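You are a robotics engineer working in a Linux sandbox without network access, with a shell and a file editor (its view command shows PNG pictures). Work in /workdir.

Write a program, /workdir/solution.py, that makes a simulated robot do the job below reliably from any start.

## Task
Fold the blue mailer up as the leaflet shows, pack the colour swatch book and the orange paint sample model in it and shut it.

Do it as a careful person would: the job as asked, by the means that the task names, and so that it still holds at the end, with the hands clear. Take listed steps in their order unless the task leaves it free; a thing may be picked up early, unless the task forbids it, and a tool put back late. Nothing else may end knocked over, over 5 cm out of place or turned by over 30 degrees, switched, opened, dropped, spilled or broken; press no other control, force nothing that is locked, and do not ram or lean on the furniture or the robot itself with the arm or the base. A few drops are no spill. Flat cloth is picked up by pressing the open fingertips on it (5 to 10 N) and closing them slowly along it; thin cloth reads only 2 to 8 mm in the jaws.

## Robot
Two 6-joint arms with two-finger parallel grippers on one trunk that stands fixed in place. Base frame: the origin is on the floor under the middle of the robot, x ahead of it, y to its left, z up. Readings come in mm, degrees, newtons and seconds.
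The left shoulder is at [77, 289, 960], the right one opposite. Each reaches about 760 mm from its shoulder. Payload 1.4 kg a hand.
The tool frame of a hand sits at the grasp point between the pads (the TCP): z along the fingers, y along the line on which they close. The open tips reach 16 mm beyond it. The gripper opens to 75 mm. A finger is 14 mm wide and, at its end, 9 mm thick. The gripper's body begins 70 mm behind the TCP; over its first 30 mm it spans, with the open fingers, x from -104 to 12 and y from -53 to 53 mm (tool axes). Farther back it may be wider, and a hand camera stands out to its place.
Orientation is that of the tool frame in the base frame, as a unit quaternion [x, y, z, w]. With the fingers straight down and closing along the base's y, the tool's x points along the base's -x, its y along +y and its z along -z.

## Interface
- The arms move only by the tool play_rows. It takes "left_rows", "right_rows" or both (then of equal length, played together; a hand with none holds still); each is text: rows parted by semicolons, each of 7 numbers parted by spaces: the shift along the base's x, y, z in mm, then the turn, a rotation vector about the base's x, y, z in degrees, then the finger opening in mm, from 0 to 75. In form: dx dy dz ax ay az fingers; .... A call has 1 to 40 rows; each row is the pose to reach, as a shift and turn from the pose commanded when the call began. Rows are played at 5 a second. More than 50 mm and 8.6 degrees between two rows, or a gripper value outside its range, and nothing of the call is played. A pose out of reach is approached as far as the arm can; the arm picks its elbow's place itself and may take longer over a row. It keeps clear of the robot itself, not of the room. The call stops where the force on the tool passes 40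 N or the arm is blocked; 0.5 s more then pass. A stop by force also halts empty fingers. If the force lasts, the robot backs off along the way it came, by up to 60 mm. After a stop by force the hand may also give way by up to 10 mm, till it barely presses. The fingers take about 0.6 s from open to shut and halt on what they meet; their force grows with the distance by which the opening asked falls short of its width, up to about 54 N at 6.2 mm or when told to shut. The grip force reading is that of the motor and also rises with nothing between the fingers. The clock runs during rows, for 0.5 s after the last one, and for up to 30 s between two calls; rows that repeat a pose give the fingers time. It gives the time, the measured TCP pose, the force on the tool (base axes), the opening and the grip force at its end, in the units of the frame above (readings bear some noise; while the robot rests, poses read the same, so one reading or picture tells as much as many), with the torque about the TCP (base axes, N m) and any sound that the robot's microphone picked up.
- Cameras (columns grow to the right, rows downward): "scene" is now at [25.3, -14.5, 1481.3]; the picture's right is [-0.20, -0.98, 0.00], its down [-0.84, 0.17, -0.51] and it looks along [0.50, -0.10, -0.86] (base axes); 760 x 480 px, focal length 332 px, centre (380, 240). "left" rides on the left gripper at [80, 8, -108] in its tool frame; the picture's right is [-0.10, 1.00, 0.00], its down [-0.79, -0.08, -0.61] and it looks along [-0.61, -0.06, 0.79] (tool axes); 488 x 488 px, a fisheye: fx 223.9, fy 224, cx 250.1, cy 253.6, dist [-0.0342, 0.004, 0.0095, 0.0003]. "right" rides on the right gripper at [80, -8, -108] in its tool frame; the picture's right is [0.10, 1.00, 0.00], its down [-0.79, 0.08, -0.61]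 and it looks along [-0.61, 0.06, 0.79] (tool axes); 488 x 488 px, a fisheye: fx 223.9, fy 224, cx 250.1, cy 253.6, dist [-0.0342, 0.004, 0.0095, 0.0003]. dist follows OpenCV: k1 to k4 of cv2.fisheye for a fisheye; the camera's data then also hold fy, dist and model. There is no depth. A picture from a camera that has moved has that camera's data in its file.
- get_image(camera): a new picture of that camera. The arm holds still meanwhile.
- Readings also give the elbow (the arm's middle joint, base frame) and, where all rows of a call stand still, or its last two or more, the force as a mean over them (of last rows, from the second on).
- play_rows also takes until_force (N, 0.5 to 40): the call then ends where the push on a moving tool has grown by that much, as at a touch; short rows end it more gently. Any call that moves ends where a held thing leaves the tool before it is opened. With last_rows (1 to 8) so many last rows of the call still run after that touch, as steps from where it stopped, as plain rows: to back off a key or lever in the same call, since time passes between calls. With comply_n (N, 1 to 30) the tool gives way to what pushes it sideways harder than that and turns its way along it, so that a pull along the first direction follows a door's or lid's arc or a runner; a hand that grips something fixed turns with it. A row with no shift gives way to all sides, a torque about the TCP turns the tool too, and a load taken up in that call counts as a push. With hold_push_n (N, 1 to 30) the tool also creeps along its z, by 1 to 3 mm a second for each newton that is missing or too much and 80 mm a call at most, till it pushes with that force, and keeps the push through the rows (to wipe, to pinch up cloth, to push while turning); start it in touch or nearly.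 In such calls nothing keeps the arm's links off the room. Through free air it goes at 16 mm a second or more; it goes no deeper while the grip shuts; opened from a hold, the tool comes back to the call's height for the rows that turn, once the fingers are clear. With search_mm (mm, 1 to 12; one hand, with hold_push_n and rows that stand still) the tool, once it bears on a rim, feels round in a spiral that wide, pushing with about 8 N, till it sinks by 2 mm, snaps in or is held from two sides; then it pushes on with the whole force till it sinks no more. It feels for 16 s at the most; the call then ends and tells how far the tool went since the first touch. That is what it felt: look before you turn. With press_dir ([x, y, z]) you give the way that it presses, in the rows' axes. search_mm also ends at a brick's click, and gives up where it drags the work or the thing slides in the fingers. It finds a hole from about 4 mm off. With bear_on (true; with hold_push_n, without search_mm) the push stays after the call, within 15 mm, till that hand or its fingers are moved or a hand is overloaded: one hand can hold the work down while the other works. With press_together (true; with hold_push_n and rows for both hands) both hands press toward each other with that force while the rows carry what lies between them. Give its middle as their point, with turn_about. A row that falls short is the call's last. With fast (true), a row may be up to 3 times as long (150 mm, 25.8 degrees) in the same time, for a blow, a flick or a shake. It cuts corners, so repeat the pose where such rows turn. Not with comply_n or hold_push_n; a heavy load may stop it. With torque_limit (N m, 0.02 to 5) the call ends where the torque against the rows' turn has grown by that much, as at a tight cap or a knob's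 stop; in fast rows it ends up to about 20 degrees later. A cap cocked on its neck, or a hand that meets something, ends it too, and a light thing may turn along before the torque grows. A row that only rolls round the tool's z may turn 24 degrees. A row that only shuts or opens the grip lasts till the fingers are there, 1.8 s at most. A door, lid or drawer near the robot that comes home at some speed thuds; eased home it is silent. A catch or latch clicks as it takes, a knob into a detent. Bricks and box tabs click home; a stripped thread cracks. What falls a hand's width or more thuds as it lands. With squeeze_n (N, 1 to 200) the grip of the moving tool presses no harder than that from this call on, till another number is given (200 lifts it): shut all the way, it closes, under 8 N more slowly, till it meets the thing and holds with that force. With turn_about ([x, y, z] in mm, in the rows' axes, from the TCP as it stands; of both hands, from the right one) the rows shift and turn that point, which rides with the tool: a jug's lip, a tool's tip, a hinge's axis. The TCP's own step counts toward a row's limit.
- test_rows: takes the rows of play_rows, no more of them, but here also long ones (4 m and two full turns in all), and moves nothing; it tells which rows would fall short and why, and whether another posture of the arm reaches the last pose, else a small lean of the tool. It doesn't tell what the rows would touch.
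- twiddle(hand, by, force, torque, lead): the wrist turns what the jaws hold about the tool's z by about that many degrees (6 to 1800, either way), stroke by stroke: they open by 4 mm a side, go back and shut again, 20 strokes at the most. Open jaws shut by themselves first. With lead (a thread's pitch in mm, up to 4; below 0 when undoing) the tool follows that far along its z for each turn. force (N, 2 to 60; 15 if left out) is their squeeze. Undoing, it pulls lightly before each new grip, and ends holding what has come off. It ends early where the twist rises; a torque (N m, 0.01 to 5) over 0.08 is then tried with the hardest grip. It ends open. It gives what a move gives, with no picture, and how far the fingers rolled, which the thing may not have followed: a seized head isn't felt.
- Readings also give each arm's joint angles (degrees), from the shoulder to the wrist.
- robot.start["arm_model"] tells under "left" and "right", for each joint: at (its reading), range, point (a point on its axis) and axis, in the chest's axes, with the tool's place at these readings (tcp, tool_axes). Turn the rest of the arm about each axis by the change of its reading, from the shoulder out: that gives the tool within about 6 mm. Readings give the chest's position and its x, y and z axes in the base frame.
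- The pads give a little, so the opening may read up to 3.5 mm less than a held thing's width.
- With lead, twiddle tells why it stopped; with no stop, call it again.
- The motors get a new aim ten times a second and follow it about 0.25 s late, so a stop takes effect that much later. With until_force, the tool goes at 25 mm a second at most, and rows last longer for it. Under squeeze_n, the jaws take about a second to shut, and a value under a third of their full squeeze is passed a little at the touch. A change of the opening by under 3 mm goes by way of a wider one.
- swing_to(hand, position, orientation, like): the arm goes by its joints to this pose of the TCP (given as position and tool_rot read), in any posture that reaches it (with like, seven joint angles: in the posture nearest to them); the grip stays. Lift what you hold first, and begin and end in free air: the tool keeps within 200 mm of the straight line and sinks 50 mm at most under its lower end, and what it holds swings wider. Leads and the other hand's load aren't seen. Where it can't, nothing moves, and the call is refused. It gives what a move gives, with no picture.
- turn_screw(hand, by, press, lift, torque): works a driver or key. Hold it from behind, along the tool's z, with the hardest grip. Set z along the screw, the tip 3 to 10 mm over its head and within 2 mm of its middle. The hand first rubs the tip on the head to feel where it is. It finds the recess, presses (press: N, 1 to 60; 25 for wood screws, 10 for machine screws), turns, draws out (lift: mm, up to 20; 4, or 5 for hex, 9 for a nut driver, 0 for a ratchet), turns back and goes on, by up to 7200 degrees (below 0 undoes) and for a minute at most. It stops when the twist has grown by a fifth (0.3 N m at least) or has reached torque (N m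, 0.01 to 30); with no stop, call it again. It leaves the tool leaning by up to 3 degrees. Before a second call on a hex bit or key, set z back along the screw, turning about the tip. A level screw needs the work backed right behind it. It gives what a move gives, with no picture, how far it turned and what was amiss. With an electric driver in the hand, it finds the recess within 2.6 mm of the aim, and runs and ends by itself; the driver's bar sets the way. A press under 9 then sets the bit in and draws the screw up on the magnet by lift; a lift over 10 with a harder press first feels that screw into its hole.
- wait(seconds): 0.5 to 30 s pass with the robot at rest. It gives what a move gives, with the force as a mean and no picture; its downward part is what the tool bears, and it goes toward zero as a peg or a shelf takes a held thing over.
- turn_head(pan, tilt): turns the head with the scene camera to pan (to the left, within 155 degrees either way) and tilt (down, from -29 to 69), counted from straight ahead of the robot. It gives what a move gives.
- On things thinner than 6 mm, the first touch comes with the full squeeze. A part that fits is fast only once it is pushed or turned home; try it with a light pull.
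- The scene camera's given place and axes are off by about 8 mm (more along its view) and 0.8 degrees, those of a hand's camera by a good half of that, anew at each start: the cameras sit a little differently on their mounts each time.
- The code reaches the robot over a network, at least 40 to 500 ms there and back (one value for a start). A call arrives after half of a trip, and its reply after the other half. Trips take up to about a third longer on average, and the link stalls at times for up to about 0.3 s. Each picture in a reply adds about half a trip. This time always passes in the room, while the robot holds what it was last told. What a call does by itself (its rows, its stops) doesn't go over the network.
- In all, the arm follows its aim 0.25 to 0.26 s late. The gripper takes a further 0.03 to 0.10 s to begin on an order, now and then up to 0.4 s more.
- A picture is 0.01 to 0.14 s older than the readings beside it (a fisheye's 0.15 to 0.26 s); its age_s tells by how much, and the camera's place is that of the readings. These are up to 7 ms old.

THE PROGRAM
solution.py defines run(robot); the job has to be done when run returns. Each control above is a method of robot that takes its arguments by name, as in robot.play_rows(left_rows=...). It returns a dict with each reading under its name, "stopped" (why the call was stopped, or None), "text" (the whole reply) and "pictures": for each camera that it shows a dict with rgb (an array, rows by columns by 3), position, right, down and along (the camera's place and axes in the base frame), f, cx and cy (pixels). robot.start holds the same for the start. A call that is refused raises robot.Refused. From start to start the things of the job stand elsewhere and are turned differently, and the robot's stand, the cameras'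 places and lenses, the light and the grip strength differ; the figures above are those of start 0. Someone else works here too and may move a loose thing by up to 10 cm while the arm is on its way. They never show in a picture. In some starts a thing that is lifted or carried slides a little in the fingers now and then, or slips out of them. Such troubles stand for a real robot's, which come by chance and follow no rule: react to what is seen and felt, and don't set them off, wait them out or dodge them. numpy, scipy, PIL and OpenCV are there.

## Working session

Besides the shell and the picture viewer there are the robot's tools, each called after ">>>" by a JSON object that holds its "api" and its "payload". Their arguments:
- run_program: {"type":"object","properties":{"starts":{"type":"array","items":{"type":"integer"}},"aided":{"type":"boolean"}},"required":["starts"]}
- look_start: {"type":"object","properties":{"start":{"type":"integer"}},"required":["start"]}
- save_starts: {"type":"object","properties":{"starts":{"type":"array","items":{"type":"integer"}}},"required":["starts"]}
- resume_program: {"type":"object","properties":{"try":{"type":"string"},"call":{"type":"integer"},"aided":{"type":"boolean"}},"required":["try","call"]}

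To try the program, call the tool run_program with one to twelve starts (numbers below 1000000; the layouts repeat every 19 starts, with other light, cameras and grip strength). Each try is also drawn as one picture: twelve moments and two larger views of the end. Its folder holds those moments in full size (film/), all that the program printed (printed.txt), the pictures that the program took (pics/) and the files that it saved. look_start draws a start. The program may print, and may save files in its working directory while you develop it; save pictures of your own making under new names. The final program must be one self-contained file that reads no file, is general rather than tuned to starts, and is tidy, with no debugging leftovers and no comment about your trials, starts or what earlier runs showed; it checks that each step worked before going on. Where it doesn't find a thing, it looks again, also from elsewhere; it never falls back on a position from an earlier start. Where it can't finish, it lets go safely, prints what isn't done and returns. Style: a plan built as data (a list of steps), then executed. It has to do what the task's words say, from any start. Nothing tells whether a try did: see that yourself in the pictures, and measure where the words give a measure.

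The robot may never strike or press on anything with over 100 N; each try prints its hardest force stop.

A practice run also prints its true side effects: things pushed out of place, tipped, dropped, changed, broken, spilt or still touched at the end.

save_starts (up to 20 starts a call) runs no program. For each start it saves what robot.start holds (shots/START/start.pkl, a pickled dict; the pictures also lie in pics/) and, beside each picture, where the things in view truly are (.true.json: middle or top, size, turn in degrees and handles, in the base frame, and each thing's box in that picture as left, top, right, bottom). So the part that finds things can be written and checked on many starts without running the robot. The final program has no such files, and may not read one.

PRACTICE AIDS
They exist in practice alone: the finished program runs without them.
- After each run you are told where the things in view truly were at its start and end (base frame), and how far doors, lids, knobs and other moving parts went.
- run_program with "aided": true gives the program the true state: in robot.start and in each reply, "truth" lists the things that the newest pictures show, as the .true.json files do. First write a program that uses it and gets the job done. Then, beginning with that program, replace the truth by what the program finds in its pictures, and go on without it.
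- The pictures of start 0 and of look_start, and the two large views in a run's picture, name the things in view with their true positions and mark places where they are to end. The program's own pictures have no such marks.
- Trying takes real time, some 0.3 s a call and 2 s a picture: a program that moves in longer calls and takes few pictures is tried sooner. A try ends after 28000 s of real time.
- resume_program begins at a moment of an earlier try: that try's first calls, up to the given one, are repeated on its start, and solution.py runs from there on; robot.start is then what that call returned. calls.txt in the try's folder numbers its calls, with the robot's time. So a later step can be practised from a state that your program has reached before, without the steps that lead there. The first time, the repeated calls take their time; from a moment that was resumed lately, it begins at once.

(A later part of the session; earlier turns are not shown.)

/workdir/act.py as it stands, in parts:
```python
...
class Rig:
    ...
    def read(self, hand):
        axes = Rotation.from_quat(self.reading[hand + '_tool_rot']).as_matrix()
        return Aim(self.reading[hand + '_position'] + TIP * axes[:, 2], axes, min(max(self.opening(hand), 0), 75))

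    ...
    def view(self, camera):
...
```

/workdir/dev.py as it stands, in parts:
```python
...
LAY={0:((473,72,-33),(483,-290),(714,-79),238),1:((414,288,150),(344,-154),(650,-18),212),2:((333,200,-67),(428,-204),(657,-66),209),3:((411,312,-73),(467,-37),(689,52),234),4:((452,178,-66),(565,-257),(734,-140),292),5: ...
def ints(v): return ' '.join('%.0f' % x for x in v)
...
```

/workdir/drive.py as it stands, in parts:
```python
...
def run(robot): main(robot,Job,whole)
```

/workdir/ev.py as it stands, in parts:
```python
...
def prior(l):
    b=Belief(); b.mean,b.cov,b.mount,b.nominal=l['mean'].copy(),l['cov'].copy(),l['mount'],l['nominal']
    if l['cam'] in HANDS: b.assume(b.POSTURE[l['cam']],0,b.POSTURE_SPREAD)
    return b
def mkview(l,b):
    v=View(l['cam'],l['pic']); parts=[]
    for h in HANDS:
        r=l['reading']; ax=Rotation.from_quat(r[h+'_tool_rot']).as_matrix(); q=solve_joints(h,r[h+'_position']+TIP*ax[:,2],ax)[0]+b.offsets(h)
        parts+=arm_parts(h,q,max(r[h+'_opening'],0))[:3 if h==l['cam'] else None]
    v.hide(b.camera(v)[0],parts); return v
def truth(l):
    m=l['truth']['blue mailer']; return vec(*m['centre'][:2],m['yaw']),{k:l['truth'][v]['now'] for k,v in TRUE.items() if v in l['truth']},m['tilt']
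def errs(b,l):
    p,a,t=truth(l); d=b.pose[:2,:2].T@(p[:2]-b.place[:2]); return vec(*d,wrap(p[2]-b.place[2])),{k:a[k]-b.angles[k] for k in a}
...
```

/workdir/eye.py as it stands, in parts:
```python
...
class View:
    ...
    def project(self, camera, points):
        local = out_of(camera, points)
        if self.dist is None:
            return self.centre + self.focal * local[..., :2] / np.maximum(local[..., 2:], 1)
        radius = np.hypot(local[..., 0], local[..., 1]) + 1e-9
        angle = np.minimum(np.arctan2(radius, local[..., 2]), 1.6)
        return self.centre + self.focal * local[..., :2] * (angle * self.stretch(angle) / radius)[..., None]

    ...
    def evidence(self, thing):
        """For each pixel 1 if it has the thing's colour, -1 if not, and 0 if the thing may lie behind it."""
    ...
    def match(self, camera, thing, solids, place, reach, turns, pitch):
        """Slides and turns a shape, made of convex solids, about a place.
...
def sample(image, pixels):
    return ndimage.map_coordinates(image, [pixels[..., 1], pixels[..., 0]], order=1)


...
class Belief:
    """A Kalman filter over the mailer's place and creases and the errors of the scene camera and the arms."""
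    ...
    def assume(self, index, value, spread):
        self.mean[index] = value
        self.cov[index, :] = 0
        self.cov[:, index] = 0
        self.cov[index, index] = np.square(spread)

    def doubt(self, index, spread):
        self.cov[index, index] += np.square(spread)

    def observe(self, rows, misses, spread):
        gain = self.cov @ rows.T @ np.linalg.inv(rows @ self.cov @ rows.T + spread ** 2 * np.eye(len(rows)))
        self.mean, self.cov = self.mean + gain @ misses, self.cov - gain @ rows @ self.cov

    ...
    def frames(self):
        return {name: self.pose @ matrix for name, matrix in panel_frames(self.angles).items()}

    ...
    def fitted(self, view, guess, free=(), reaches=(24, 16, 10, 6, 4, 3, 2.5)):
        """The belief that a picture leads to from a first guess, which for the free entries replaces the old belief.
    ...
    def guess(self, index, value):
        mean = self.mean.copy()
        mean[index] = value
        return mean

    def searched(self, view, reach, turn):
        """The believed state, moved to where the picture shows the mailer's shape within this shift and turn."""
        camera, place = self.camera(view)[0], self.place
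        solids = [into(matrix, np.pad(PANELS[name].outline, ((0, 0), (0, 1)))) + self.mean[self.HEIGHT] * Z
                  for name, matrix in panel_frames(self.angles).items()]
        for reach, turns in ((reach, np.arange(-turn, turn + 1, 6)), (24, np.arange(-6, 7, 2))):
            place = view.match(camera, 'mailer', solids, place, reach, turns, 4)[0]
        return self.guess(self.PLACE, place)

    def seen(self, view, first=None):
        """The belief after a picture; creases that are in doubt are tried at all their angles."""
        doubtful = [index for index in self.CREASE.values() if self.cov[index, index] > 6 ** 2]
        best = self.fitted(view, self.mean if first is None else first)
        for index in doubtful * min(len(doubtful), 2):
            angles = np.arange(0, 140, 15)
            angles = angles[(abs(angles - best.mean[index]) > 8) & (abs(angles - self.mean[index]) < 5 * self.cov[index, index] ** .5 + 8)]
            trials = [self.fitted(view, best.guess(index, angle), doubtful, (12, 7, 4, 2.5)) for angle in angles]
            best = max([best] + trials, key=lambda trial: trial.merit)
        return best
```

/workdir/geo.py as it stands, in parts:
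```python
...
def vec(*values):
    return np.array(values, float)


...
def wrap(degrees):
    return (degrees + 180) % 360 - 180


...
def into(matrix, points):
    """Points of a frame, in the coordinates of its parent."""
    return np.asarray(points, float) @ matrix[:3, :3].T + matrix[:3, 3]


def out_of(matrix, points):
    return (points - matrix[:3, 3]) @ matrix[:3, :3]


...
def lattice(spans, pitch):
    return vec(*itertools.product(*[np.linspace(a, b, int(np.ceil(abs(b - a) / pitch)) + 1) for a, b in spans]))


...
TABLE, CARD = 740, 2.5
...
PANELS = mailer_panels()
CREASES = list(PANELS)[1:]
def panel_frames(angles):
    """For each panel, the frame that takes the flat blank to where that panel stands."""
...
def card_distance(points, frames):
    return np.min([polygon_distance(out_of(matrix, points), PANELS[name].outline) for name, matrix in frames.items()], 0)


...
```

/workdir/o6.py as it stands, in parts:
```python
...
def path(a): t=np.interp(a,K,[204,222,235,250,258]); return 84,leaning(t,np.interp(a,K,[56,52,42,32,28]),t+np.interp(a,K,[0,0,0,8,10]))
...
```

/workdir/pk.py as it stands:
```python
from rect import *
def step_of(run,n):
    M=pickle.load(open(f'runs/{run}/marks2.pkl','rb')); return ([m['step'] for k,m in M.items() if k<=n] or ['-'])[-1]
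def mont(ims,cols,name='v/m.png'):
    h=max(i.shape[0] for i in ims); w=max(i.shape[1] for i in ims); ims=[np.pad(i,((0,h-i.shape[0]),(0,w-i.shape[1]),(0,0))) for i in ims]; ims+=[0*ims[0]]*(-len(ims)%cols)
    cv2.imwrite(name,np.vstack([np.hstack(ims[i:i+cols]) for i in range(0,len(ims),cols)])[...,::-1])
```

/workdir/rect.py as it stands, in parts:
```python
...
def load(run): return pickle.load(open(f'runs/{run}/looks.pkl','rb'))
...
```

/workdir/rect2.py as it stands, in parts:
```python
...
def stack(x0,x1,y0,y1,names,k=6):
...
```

View /workdir/v/m.png

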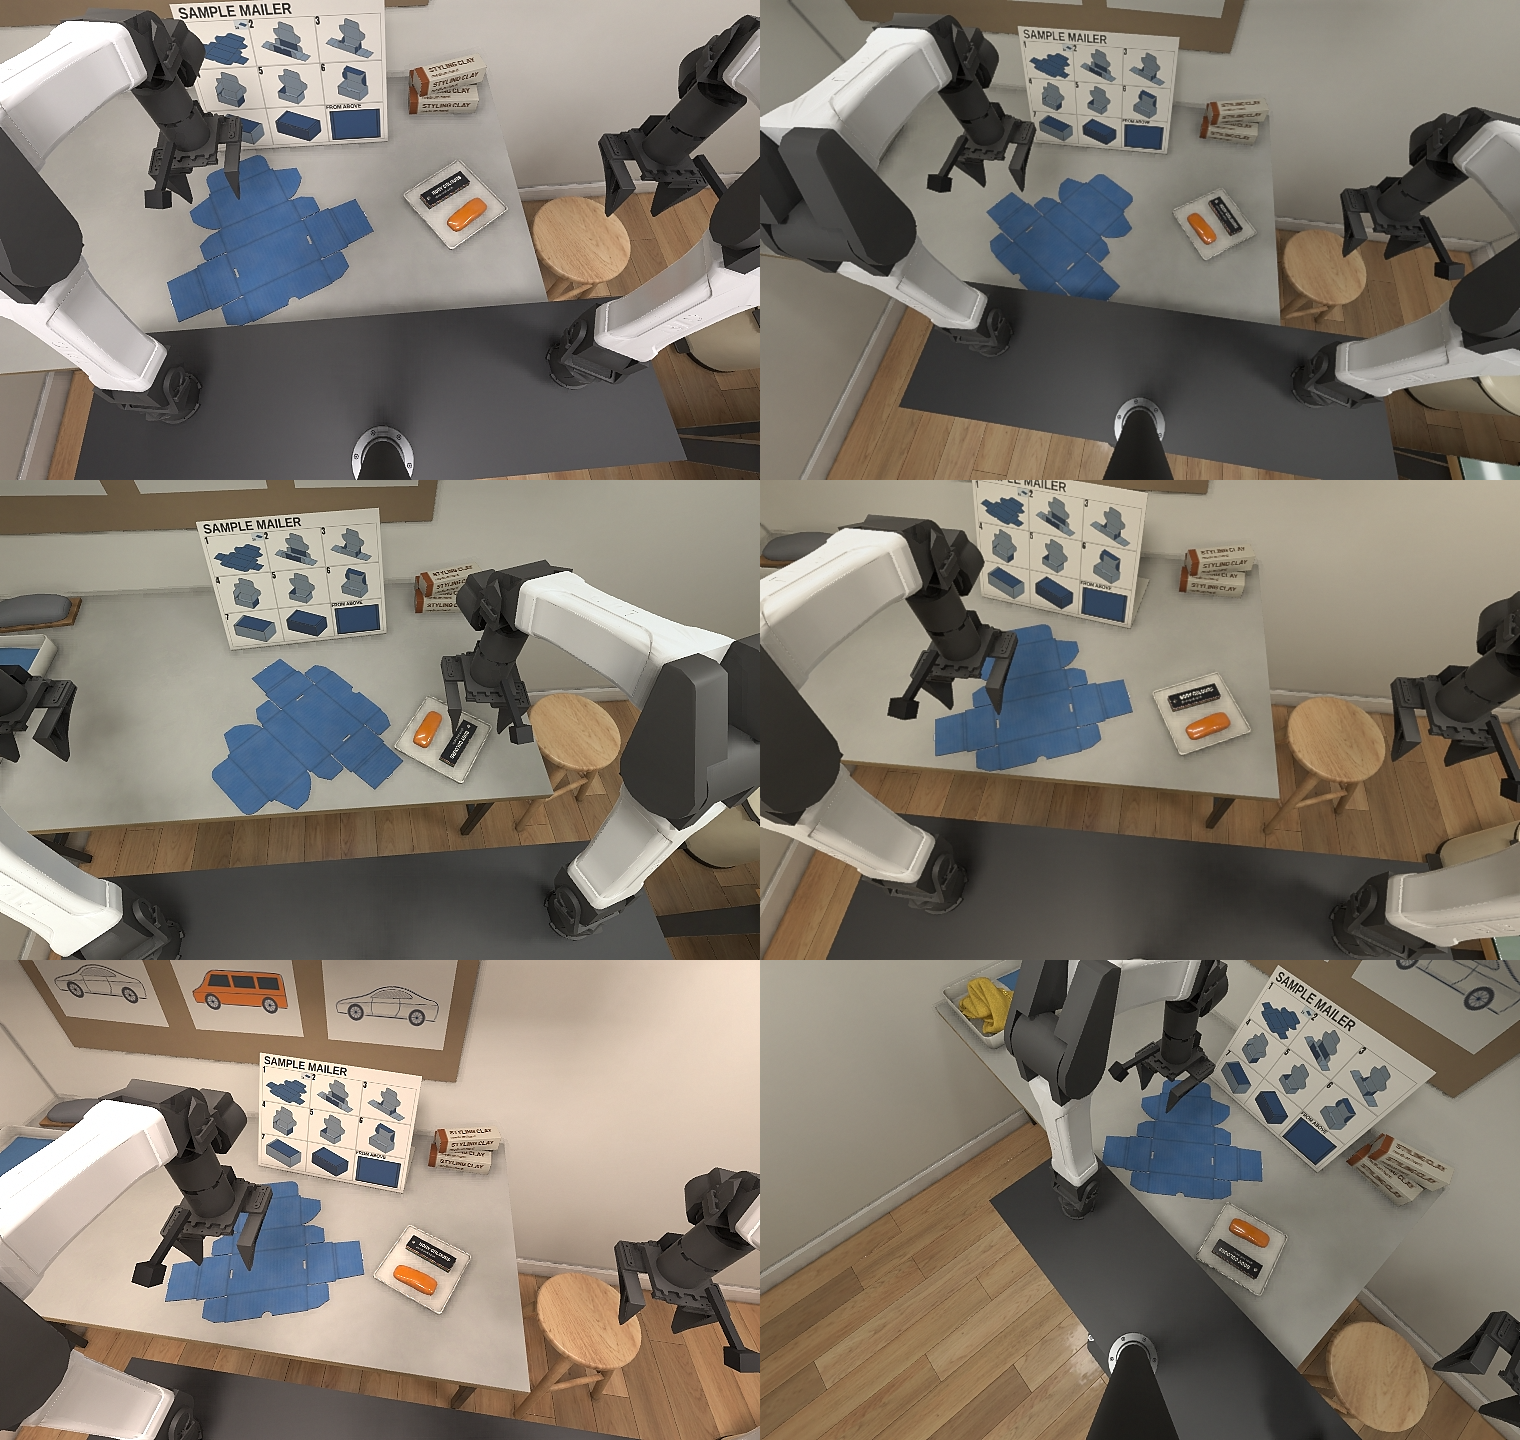

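```bash
cd /workdir && export OMP_NUM_THREADS=1 OPENBLAS_NUM_THREADS=1 && mkdir -p old/040pre && cp geo.py eye.py act.py ways.py job.py dev.py solution.py old/040pre/ && python3 - <<'E'
import re
s=open('eye.py').read()
a=s.index("    def searched(self")
s=s[:a]+'''    def seen(self, view, first=None):
        """The belief after a picture; creases that are in doubt are tried at all their angles."""
        doubtful = [name for name in CREASES if self.spread(name) > 6]
        free, best = [self.CREASE[name] for name in doubtful], self.fitted(view, self.mean if first is None else first)
        for name in doubtful * min(len(doubtful), 2):
            angles = [angle for angle in range(0, 136 if name == 'flap' else 91, 15)
                      if abs(angle - best.angles[name]) > 8 and abs(angle - self.angles[name]) < 5 * self.spread(name) + 8]
            trials = [self.fitted(view, best.guess(self.CREASE[name], angle), free, (12, 7, 4, 2.5)) for angle in angles]
            best = max([best] + trials, key=lambda trial: trial.merit)
        return best

    def sought(self, view, reach, turn):
        """The belief after a picture in which the mailer may have shifted and turned this far."""
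        wide, camera, place = copy.deepcopy(self), self.camera(view)[0], self.place
        solids = [into(matrix, np.pad(PANELS[name].outline, ((0, 0), (0, 1)))) + self.mean[self.HEIGHT] * Z
                  for name, matrix in panel_frames(self.angles).items()]
        wide.doubt(self.PLACE, vec(reach, reach, turn))
        for reach, turns in ((reach, np.arange(-turn, turn + 1, 6)), (24, np.arange(-6, 7, 2))):
            place = view.match(camera, 'mailer', solids, place, reach, turns, 4)[0]
        return wide.seen(view, self.guess(self.PLACE, place))


# ---------------------------------------------------------------- the other things on the table

ITEMS = {'book': vec(115, 36, 16), 'model': vec(100, 42, 19)}
TRAY_FLOOR, TRAY_HALF = TABLE + 4, 112


def match_item(view, camera, name, middle, reach):
    """The place of the book or the model within reach of a middle, and how well the picture agrees with it."""
    corners = lattice([(-.5, .5), (-.5, .5), (0, 1)], 1)
    taper = 1 - corners[:, 2:] * (vec(.3, .3, 0) if name == 'model' else 0)
    solids = [corners * taper * ITEMS[name] + TRAY_FLOOR * Z]
    place = view.match(camera, name, solids, vec(*middle[:2], 0), reach, np.arange(-90, 90, 12), 4)[0]
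    return view.match(camera, name, solids, place, 15, np.arange(-10, 11, 2), 1.5)


def share_in_mailer(view, camera, pose, name):
    """How much of the book or the model is seen through the mailer's opening."""
    length, width, _ = ITEMS[name]
    opening = view.project(camera, into(pose, lattice([(-78, 78), (-46, 46), (61, 61)], 2)))
    return (sample(view.evidence(name), opening) > .5).sum() * 4 / (length * width)


class Site(NamedTuple):
    """The room on the table, in x from its front edge to what stands at its back, and the middle of the tray."""
    front: float
    back: float
    tray: np.ndarray


def find_site(view, camera, frames, tray):
    xs = np.arange(150, 860, 4.)
    cells = np.stack(np.broadcast_arrays(xs[:, None], np.arange(-60, 440, 4.), TABLE), -1)
    light, blue, hidden = (sample(image, view.project(camera, cells)) for image in (view.light, view.blue, view.hidden))
    rough = ndimage.maximum_filter(light, 3) - ndimage.minimum_filter(light, 3) > .22 * light
    known = (hidden == 0) & (np.linalg.norm(cells[..., :2] - tray, axis=2) > 1.25 * TRAY_HALF)
    known &= card_distance(cells.reshape(-1, 3), frames).reshape(known.shape) > 14
    taken, middle = known & (rough | (light < .5) | (abs(blue) > .2 * light)), frames['base'][0, 3]
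    front = xs[(xs < middle) & (taken.sum(1) > .5 * known.sum(1))].max(initial=xs[0])
    return Site(front, xs[(xs > middle + 60) & (taken.sum(1) > 5)].min(initial=xs[-1]), tray)
'''
s=s.replace('''    def observe(self, rows''','''    def loosen(self, camera):
        """Allows for what may have changed since the last picture."""
        self.doubt(self.PLACE, vec(2, 2, 1))
        for name, angle in self.angles.items():
            self.doubt(self.CREASE[name], max((9 if abs(angle) > 10 else 1) - self.spread(name) ** 2, 0) ** .5)
        if camera in HANDS:
            self.assume(self.POSTURE[camera], 0, self.POSTURE_SPREAD)

    def spread(self, name):
        return self.cov[self.CREASE[name], self.CREASE[name]] ** .5

    def observe(self, rows''')
open('eye.py','w').write(s)
E
cat > g1.py <<'E'
"""global search on the start shots"""
import time
from ev import *
ims=[]
for s in range(19):
    S=pickle.load(open(f'shots/{s}/start.pkl','rb')); T={t['name']:t for t in json.load(open(f'shots/{s}/pics/000_scene.true.json'))['things']}
    b=Belief(); b.mean[b.PLACE]=(430,130,0); l=dict(cam='scene',pic=S['pictures']['scene'],reading=S); v=mkview(l,b); t=time.time()
    b=b.sought(v,330,180); m=T['blue mailer']; t1=time.time()-t; cam=b.camera(v)[0]
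    out=f"{s} sh{b.share:.2f} [{ints(b.place[:2]-m['centre'][:2])} {wrap(b.place[2]-m['yaw']):.0f}] {t1:.1f}s"; ps=[]
    for n,k in (('book','colour swatch book'),('model','orange paint sample model')):
        p,sc=match_item(v,cam,n,vec(460,30),420); ps.append(p)
        out+=f" {n} {sc:.2f} [{ints(p[:2]-T[k]['centre'][:2])} {wrap(2*(p[2]-T[k]['yaw']))/2:.0f}]" if k in T else f' {n} {sc:.2f} unseen'
    site=find_site(v,cam,b.frames(),np.mean(ps,0)[:2]); L=LAY[s]
    print(out,'front',site.front,L[3],'back',site.back,L[2][0],'tray',ints(site.tray-L[1]),f'{time.time()-t:.1f}s',flush=True)
E
timeout 300 python3 g1.py
```

```text
0 sh0.99 [10 -3 0] 0.2s book 0.83 [7 -1 0] model 0.59 [7 -2 -3] front 250.0 238 back 718.0 714 tray 7 -2 0.5s
1 sh0.99 [8 5 1] 0.2s book 0.44 [-20 -188 -43] model 0.40 [16 8 -12] front 202.0 212 back 630.0 650 tray -2 -90 0.4s
2 sh0.99 [11 -0 1] 0.2s book 0.88 [16 2 0] model 0.74 [19 3 5] front 206.0 209 back 626.0 657 tray 18 2 0.4s
3 sh0.98 [2 10 1] 0.2s book 0.87 [4 15 0] model 0.73 [4 14 -3] front 242.0 234 back 686.0 689 tray 5 14 0.4s
4 sh0.98 [-2 -5 1] 0.2s book 0.85 [0 -0 -1] model 0.68 [0 -2 -2] front 286.0 292 back 718.0 734 tray -0 -1 0.4s
5 sh0.98 [5 -6 0] 0.2s book 0.88 [8 -6 0] model 0.69 [8 -4 1] front 242.0 234 back 710.0 702 tray 6 -4 0.4s
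6 sh1.00 [-3 3 1] 0.2s book 0.83 [1 4 -1] model 0.69 [2 3 8] front 334.0 330 back 738.0 740 tray -0 4 0.4s
7 sh0.97 [-5 -15 0] 0.2s book 0.78 [-4 -18 -1] model 0.65 [-2 -16 -4] front 234.0 228 back 630.0 724 tray -4 -16 0.4s
8 sh0.99 [-5 10 -0] 0.2s book 0.88 [-3 6 0] model 0.73 [0 5 -3] front 190.0 202 back 650.0 689 tray -1 4 0.4s
9 sh0.99 [0 -1 0] 0.2s book 0.88 [0 2 0] model 0.69 [0 0 -5] front 242.0 234 back 722.0 730 tray -0 1 0.4s
10 sh0.99 [10 -5 0] 0.2s book 0.87 [12 -2 0] model 0.75 [13 -4 7] front 246.0 244 back 710.0 702 tray 13 -4 0.4s
11 sh0.98 [-14 -1 -0] 0.2s book 0.71 [-172 296 -52] model 0.73 [-14 -2 -3] front 274.0 273 back 722.0 756 tray -92 147 0.4s
12 sh0.99 [6 12 1] 0.2s book 0.78 [13 15 2] model 0.67 [14 14 -3] front 346.0 340 back 774.0 766 tray 14 14 0.4s
13 sh0.86 [-2 -5 -0] 0.2s book 0.84 [-2 -6 0] model 0.66 [-2 -7 -3] front 190.0 190 back 654.0 666 tray -2 -7 0.4s
14 sh0.98 [-0 -4 0] 0.2s book 0.83 [-0 -2 1] model 0.73 [1 -3 6] front 286.0 292 back 702.0 724 tray 0 -3 0.4s
15 sh0.99 [-6 6 -0] 0.2s book 0.88 [-6 6 0] model 0.69 [-6 7 5] front 190.0 177 back 598.0 586 tray -6 7 0.4s
16 sh0.98 [6 -3 0] 0.2s book 0.62 [7 1 3] model 0.58 [7 2 12] front 294.0 292 back 702.0 695 tray 7 2 0.4s
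17 sh0.98 [-2 9 -0] 0.2s book 0.59 [-8 10 0] model 0.63 [-4 6 -1] front 190.0 190 back 642.0 650 tray -6 7 0.4s
18 sh0.98 [-12 12 0] 0.2s book 0.85 [-14 15 1] model 0.67 [-12 15 4] front 326.0 324 back 726.0 740 tray -13 15 0.4s
```

```bash
cd /workdir && export OMP_NUM_THREADS=1 OPENBLAS_NUM_THREADS=1 && nproc && cat > g2.py <<'E'
import time,multiprocessing as mp
from ev import *
N={'book':'colour swatch book','model':'orange paint sample model'}
def one(run):
    out=[]; L=load(run); seen=set()
    for i,l in enumerate(L):
        step=step_of(run,l['n'])
        if step not in ('book','model','tuck'): continue
        b=prior(l); v=mkview(l,b)
        if step in N:
            t=l['truth'][N[step]]; cam=b.camera(v)[0]
            if l['cam']!='scene' and t['centre'][2]<756 and np.linalg.norm(cam[:2,3]-t['centre'][:2])<170:
                p,sc=match_item(v,cam,step,vec(*t['centre'])+10,60); p2,sc2=match_item(v,cam,step,vec(*t['centre'])+60,150)
                out.append(f"{step} hand {sc:.2f} [{ints(p[:2]-t['centre'][:2])} {wrap(2*(p[2]-t['yaw']))/2:.0f}] wide {sc2:.2f} {abs(p2-p).max():.0f}")
            if l['cam']=='scene':
                b=b.seen(v); cam=b.camera(v)[0]; out.append(f"{step} in: "+' '.join('%.2f'%share_in_mailer(v,cam,b.pose,n) for n in N)+f" at {ints(out_of(b.pose,vec(*t['centre'])))}")
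        else:
            b.loosen(l['cam']); 
            for k in ('lid','flap'): b.assume(b.CREASE[k],b.angles[k],10)
            b=b.seen(v); p,a,_=truth(l)
            out.append(f"T{l['cam'][0]} {b.share:.2f} lid {a['lid']:.0f}{b.angles['lid']-a['lid']:+.0f}~{b.spread('lid'):.0f} fl {a['flap']:.0f}{b.angles['flap']-a['flap']:+.0f}~{b.spread('flap'):.0f}")
    return run[-2:]+': '+' | '.join(out)
if __name__=='__main__':
    with mp.Pool(4) as P:
        for o in P.imap(one,[os.path.basename(r) for r in sorted(glob.glob('runs/039_*'))]): print(o,flush=True)
E
timeout 400 python3 g2.py
python3 - <<'E'
import pickle,glob,numpy as np
for r in sorted(glob.glob('/workdir/runs/039_*'))[:12]:
    L=pickle.load(open(r+'/log.pkl','rb')); g={'left':75,'right':75}; ops=[]
    for c,k,rep in L:
        if c=='play_rows':
            for h in g:
                if h+'_rows' in k: g[h]=float(k[h+'_rows'].split(';')[-1].split()[-1])
            ops+=[rep[h+'_opening'] for h in g if g[h]==0]
    print(r[-2:],np.histogram(ops,[-3,.3,.6,.9,1.2,1.5,2,3,5,10])[0])
E
```

```text
1
57: book hand 0.04 [70 -14 -6] wide 0.04 12 | book in: 0.54 0.00 at -0 -10 10 | model hand 0.52 [-1 0 7] wide 0.52 2 | model in: 0.23 0.67 at -10 -5 27 | Tl 0.67 lid 0+2~3 fl 46-1~2 | Tr 0.89 lid 0+1~1 fl 46-2~1 | Tr 0.92 lid 4+1~1 fl 106+1~1 | Tr 0.77 lid 24+2~1 fl 134-16~2 | Tr 0.85 lid 33-1~1 fl 130-6~1 | Tr 0.76 lid 73-1~1 fl 90-0~10 | Tr 0.75 lid 82+1~0 fl 74+5~2 | Tr 0.78 lid 58+2~0 fl 61+1~1 | Tr 0.77 lid 58+2~0 fl 61+1~1 | Ts 0.90 lid 54-1~1 fl 61+11~3
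58: book hand 0.93 [-10 -14 1] wide 0.92 1 | book in: 0.78 0.00 at -11 -5 10 | model hand 0.58 [-8 -6 -2] wide 0.57 1 | model in: 0.30 0.72 at -2 -3 27 | Tl 0.80 lid 6+3~2 fl 40-7~1 | Tl 0.73 lid 15+35~1 fl 98+41~9 | Tl 0.74 lid 43-3~1 fl 94-3~1 | Tl 0.70 lid 71-0~1 fl 71+2~1 | Tl 0.73 lid 82-0~1 fl 52+2~1 | Tl 0.72 lid 57+1~1 fl 46+2~1 | Tl 0.73 lid 57+2~1 fl 46+0~1 | Ts 0.86 lid 53+2~1 fl 47-11~2
61: book hand 0.82 [-4 -10 1] wide 0.82 1 | book in: 0.74 0.00 at -0 -7 10 | model hand 0.63 [-7 -6 4] wide 0.62 1 | model in: 0.26 0.70 at 2 -3 27
62: book hand 0.83 [-2 -7 0] wide 0.83 0 | book in: 0.76 0.00 at -3 -8 10 | model hand 0.62 [-6 -7 7] wide 0.63 6 | model in: 0.29 0.70 at -2 -5 27 | Tl 0.80 lid 10+1~1 fl 53-7~2 | Tl 0.77 lid 17-8~1 fl 102-1~1 | Tl 0.85 lid 27+1~1 fl 124-0~1 | Tl 0.68 lid 71-1~1 fl 99+21~10 | Tl 0.81 lid 84+0~0 fl 93-18~10 | Tl 0.72 lid 91-6~1 fl 88+19~10 | Ts 0.91 lid 91-4~1 fl 88-2~1
63: book hand 0.47 [-2 -12 5] wide 0.47 174 | book in: 0.74 0.00 at -3 -6 10 | model hand 0.59 [-1 -9 8] wide 0.56 166 | model in: 0.24 0.73 at -2 -4 27 | Tl 0.77 lid 5+2~2 fl 42-7~1 | Tl 0.72 lid 15+0~1 fl 102+0~1 | Tl 0.70 lid 24+2~1 fl 134-12~3 | Tl 0.79 lid 67-1~1 fl 108+12~10 | Tl 0.82 lid 83+0~0 fl 94-4~10 | Tl 0.71 lid 91-5~1 fl 88+53~9 | Ts 0.89 lid 91+4~2 fl 88-7~1
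64: book hand 0.90 [-2 -8 0] wide 0.92 2 | book in: 0.85 0.00 at 3 -7 10 | model hand 0.69 [-4 -4 -1] wide 0.71 2 | model in: 0.30 0.69 at 1 -5 27 | Tl 0.78 lid -1+6~3 fl 48+6~1 | Tr 0.87 lid -1+1~1 fl 48+4~1 | Tr 0.85 lid 4-3~1 fl 106-3~1 | Tr 0.83 lid 27+2~1 fl 128-1~1 | Tr 0.70 lid 70+29~2 fl 86+46~10 | Tr 0.82 lid 82+1~0 fl 59+1~1 | Tr 0.81 lid 59+2~1 fl 58+0~1 | Tr 0.78 lid 56+2~1 fl 58+0~1 | Ts 0.94 lid 54-1~1 fl 58+4~2
65: book hand 0.89 [-8 -2 0] wide 0.89 1 | book in: 0.97 0.00 at 1 -6 10 | model hand 0.66 [-4 -4 1] wide 0.66 2 | model in: 0.38 0.66 at -3 -7 27 | Tl 0.77 lid -0+2~3 fl 47-4~2 | Tr 0.93 lid -0+2~1 fl 47-2~1 | Tr 0.85 lid -1-0~1 fl 92+3~1 | Tr 0.25 lid 59-28~3 fl 54+87~3 | Ts 0.92 lid 34+3~1 fl 53-2~2 | Ts 0.92 lid 34+3~1 fl 53-4~2
66: book hand 0.84 [0 -0 0] wide 0.84 2 | book in: 0.57 0.00 at -2 -11 10 | model hand 0.10 [-65 1 41] wide 0.10 18 | model hand 0.64 [1 -8 -3] wide 0.62 6 | model in: 0.19 0.70 at 3 -7 27 | Tl 0.83 lid 10+3~2 fl 53-7~2 | Tl 0.77 lid 16-6~1 fl 113-2~1 | Tl 0.79 lid 26+2~1 fl 125-0~1 | Tl 0.68 lid 69-0~1 fl 100+36~10 | Tl 0.82 lid 86-1~0 fl 92-2~10 | Tl 0.74 lid 91-5~1 fl 88+22~10 | Ts 0.93 lid 91-5~1 fl 88-1~1
67: book hand 0.48 [5 -2 0] wide 0.47 2 | book in: 0.86 0.00 at -2 -6 10 | model hand 0.67 [-1 -0 5] wide 0.68 0 | model in: 0.34 0.71 at -5 -3 27 | Tl 0.78 lid 13+2~1 fl 54-8~2 | Tl 0.73 lid 19-8~1 fl 104-3~1 | Tl 0.80 lid 36-6~1 fl 103-0~1 | Tl 0.61 lid 72+3~1 fl 83+22~10 | Tl 0.60 lid 83-25~1 fl 54+36~10 | Tl 0.73 lid 57+1~1 fl 54+1~1 | Tl 0.71 lid 57+1~1 fl 54+0~1 | Ts 0.88 lid 53+1~1 fl 54-12~2
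69: book hand 0.73 [-2 -4 0] wide 0.73 0 | book in: 0.71 0.00 at -1 -7 10 | model hand 0.10 [-64 51 69] wide -0.39 106 | model hand 0.63 [-3 -5 -5] wide 0.63 8 | model in: 0.83 0.00 at 295 123 12 | model hand 0.61 [0 -6 -3] wide 0.62 8 | model in: 0.83 0.00 at 297 130 12
74: book hand 0.86 [-2 -8 0] wide 0.86 1 | book in: 0.64 0.00 at 0 -16 10 | model hand 0.72 [-0 -4 -1] wide 0.72 4 | model in: 0.33 0.58 at -2 -8 27 | Tr 0.79 lid 1+6~3 fl 43+2~2 | Tl 0.84 lid 1-1~1 fl 43+0~1 | Tl 0.61 lid 6-6~1 fl 104-2~1 | Tl 0.82 lid 29-2~1 fl 125-2~1 | Tl 0.74 lid 69+1~1 fl 89+52~9 | Tl 0.78 lid 84-2~1 fl 68+7~10 | Tl 0.77 lid 56+3~1 fl 57+0~1 | Tl 0.78 lid 57+2~1 fl 57+1~1 | Ts 0.86 lid 54-4~1 fl 57+8~4
75: book hand 0.82 [-9 -6 1] wide 0.83 0 | book in: 0.66 0.00 at -1 -10 10 | model hand 0.63 [-8 -6 2] wide 0.65 0 | model in: 0.19 0.71 at -2 -7 27 | Tr 0.77 lid -1+2~3 fl 47+0~2 | Tl 0.71 lid -0+2~1 fl 47+3~1 | Tl 0.90 lid 3-1~1 fl 112-2~1 | Tl 0.78 lid 25+4~1 fl 132-2~1 | Tl 0.89 lid 63+1~1 fl 112+21~8 | Tl 0.79 lid 68-0~1 fl 112+30~10 | Tl 0.67 lid 83-9~1 fl 96+52~8 | Tl 0.73 lid 91-5~1 fl 89+36~9 | Ts 0.93 lid 91+0~2 fl 89-3~1
57 [236  21   0   0   0  31 186   0   6]
58 [218   0   0   0   0   9 223   2   8]
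61 [213   0   0   0   0  63 161   0   2]
62 [216   0   0   0   0  53 168   0   4]
63 [210   0   0   0   0   6 211   0   4]
64 [264   0   0   0   0   3 224   0   4]
65 [231  21   0   0   0   3 226   2   6]
66 [199  22   0   0   0  64 174   2   6]
67 [104 113   0   0   0   4 227   0   8]
69 [173   0   0   0   0   0 185   0   6]
74 [257   0   0   0   0   0 223   1   6]
75 [248   0   0   0   0   0 223   3   8]
```

```bash
cd /workdir && export OMP_NUM_THREADS=1 OPENBLAS_NUM_THREADS=1 && cat > g3.py <<'E'
import time
from ev import *
rng=np.random.default_rng(0); good={'h':[],'s':[]}; bad={'h':[],'s':[]}; rec={'h':[],'s':[]}; t=time.time()
for run in ('039_start62','039_start75','039_start69'):
    for i,l in enumerate(load(run)):
        b=prior(l); b.loosen(l['cam']); v=mkview(l,b); k='s' if l['cam']=='scene' else 'h'; g=b.seen(v); good[k].append(g.share)
        if g.share<.62: print('low',run,l['n'],step_of(run,l['n']),l['cam'],'%.2f'%g.share,ints(errs(g,l)[0]))
        if i%3==0:
            a=rng.uniform(0,360); d=rng.uniform(25,100); b.mean[b.PLACE]+=(d*cos(a),d*sin(a),rng.uniform(-12,12)); w=b.seen(v)
            if abs(w.place-g.place).max()>6:
                bad[k].append(w.share); r=b.sought(v,120,24); rec[k].append(abs(r.place-g.place).max())
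                if rec[k][-1]>5: print('unrecovered',run,l['n'],step_of(run,l['n']),l['cam'],'%.2f %.2f %.2f'%(g.share,w.share,r.share),ints(r.place-g.place),'merit %.0f %.0f %.0f'%(g.merit,w.merit,r.merit))
for k in 'hs': print(k,'good',np.round(np.percentile(good[k],[0,2,10,50]),2).tolist(),'bad',np.round(np.percentile(bad[k],[50,90,100]),2).tolist(),'rec',np.percentile(rec[k],[50,90]),len(rec[k]))
print(time.time()-t)
E
timeout 500 python3 g3.py
```

```text
unrecovered 039_start62 2 - scene 0.99 0.09 0.99 -7 -4 0 merit 2212 479 2212
unrecovered 039_start62 56 back right 0.91 0.21 0.91 4 5 -0 merit 901 263 910
unrecovered 039_start62 82 set back right 0.98 0.75 0.77 18 28 2 merit 539 427 461
unrecovered 039_start62 167 left side right 0.80 0.24 0.79 -5 -1 -0 merit 567 239 555
unrecovered 039_start62 316 book right 0.72 0.20 0.12 68 64 11 merit 1983 1445 909
low 039_start62 333 model right 0.60 0 1 -0
unrecovered 039_start62 333 model right 0.60 0.10 0.13 49 103 8 merit 1807 915 587
unrecovered 039_start62 446 tuck left 0.76 0.20 0.77 10 2 0 merit 852 -705 858
unrecovered 039_start62 460 tuck left 0.81 0.11 0.75 -9 -8 -1 merit 1181 75 1138
unrecovered 039_start75 2 - scene 0.98 0.12 0.98 -11 11 0 merit 2084 591 2087
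unrecovered 039_start75 35 front left 0.97 0.37 0.97 -2 -6 -1 merit 949 372 952
unrecovered 039_start75 56 back right 0.95 0.28 0.95 5 5 -1 merit 938 385 942
unrecovered 039_start75 82 set back right 0.98 0.25 0.17 84 -68 9 merit 375 10 -576
unrecovered 039_start75 111 left back ear left 0.91 0.29 0.89 1 8 1 merit 2021 1327 2021
unrecovered 039_start75 124 left front ear left 0.91 0.21 0.91 4 9 1 merit 964 112 968
unrecovered 039_start75 144 left raise left 0.93 0.18 0.93 -4 6 0 merit 758 -105 760
unrecovered 039_start75 459 tuck left 0.70 0.26 0.89 -13 -17 -1 merit 1016 -14 1155
unrecovered 039_start69 2 - scene 0.99 0.11 0.99 5 2 0 merit 2050 307 2050
unrecovered 039_start69 83 set back right 0.97 0.51 0.90 3 9 -1 merit 417 264 373
unrecovered 039_start69 112 left back ear left 0.89 0.46 0.90 5 2 0 merit 1823 1429 1830
unrecovered 039_start69 125 left front ear left 0.94 0.48 0.34 88 -34 0 merit 995 523 229
unrecovered 039_start69 145 left raise left 0.96 0.06 0.10 12 104 32 merit 772 -700 -615
low 039_start69 216 right back ear right 0.60 1 -1 -0
unrecovered 039_start69 216 right back ear right 0.60 0.10 0.42 3 10 2 merit 1747 276 1434
unrecovered 039_start69 238 right front ear right 0.96 0.07 0.28 46 23 9 merit 971 -109 310
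unrecovered 039_start69 258 right raise right 0.85 0.06 0.43 2 15 2 merit 690 -439 403
h good [0.6, 0.68, 0.73, 0.89] bad [0.21, 0.45, 0.76] rec [ 3.  40.6] 54
s good [0.87, 0.87, 0.9, 0.94] bad [0.1, 0.15, 0.17] rec [0.5 8.1] 9
74.62806916236877
```

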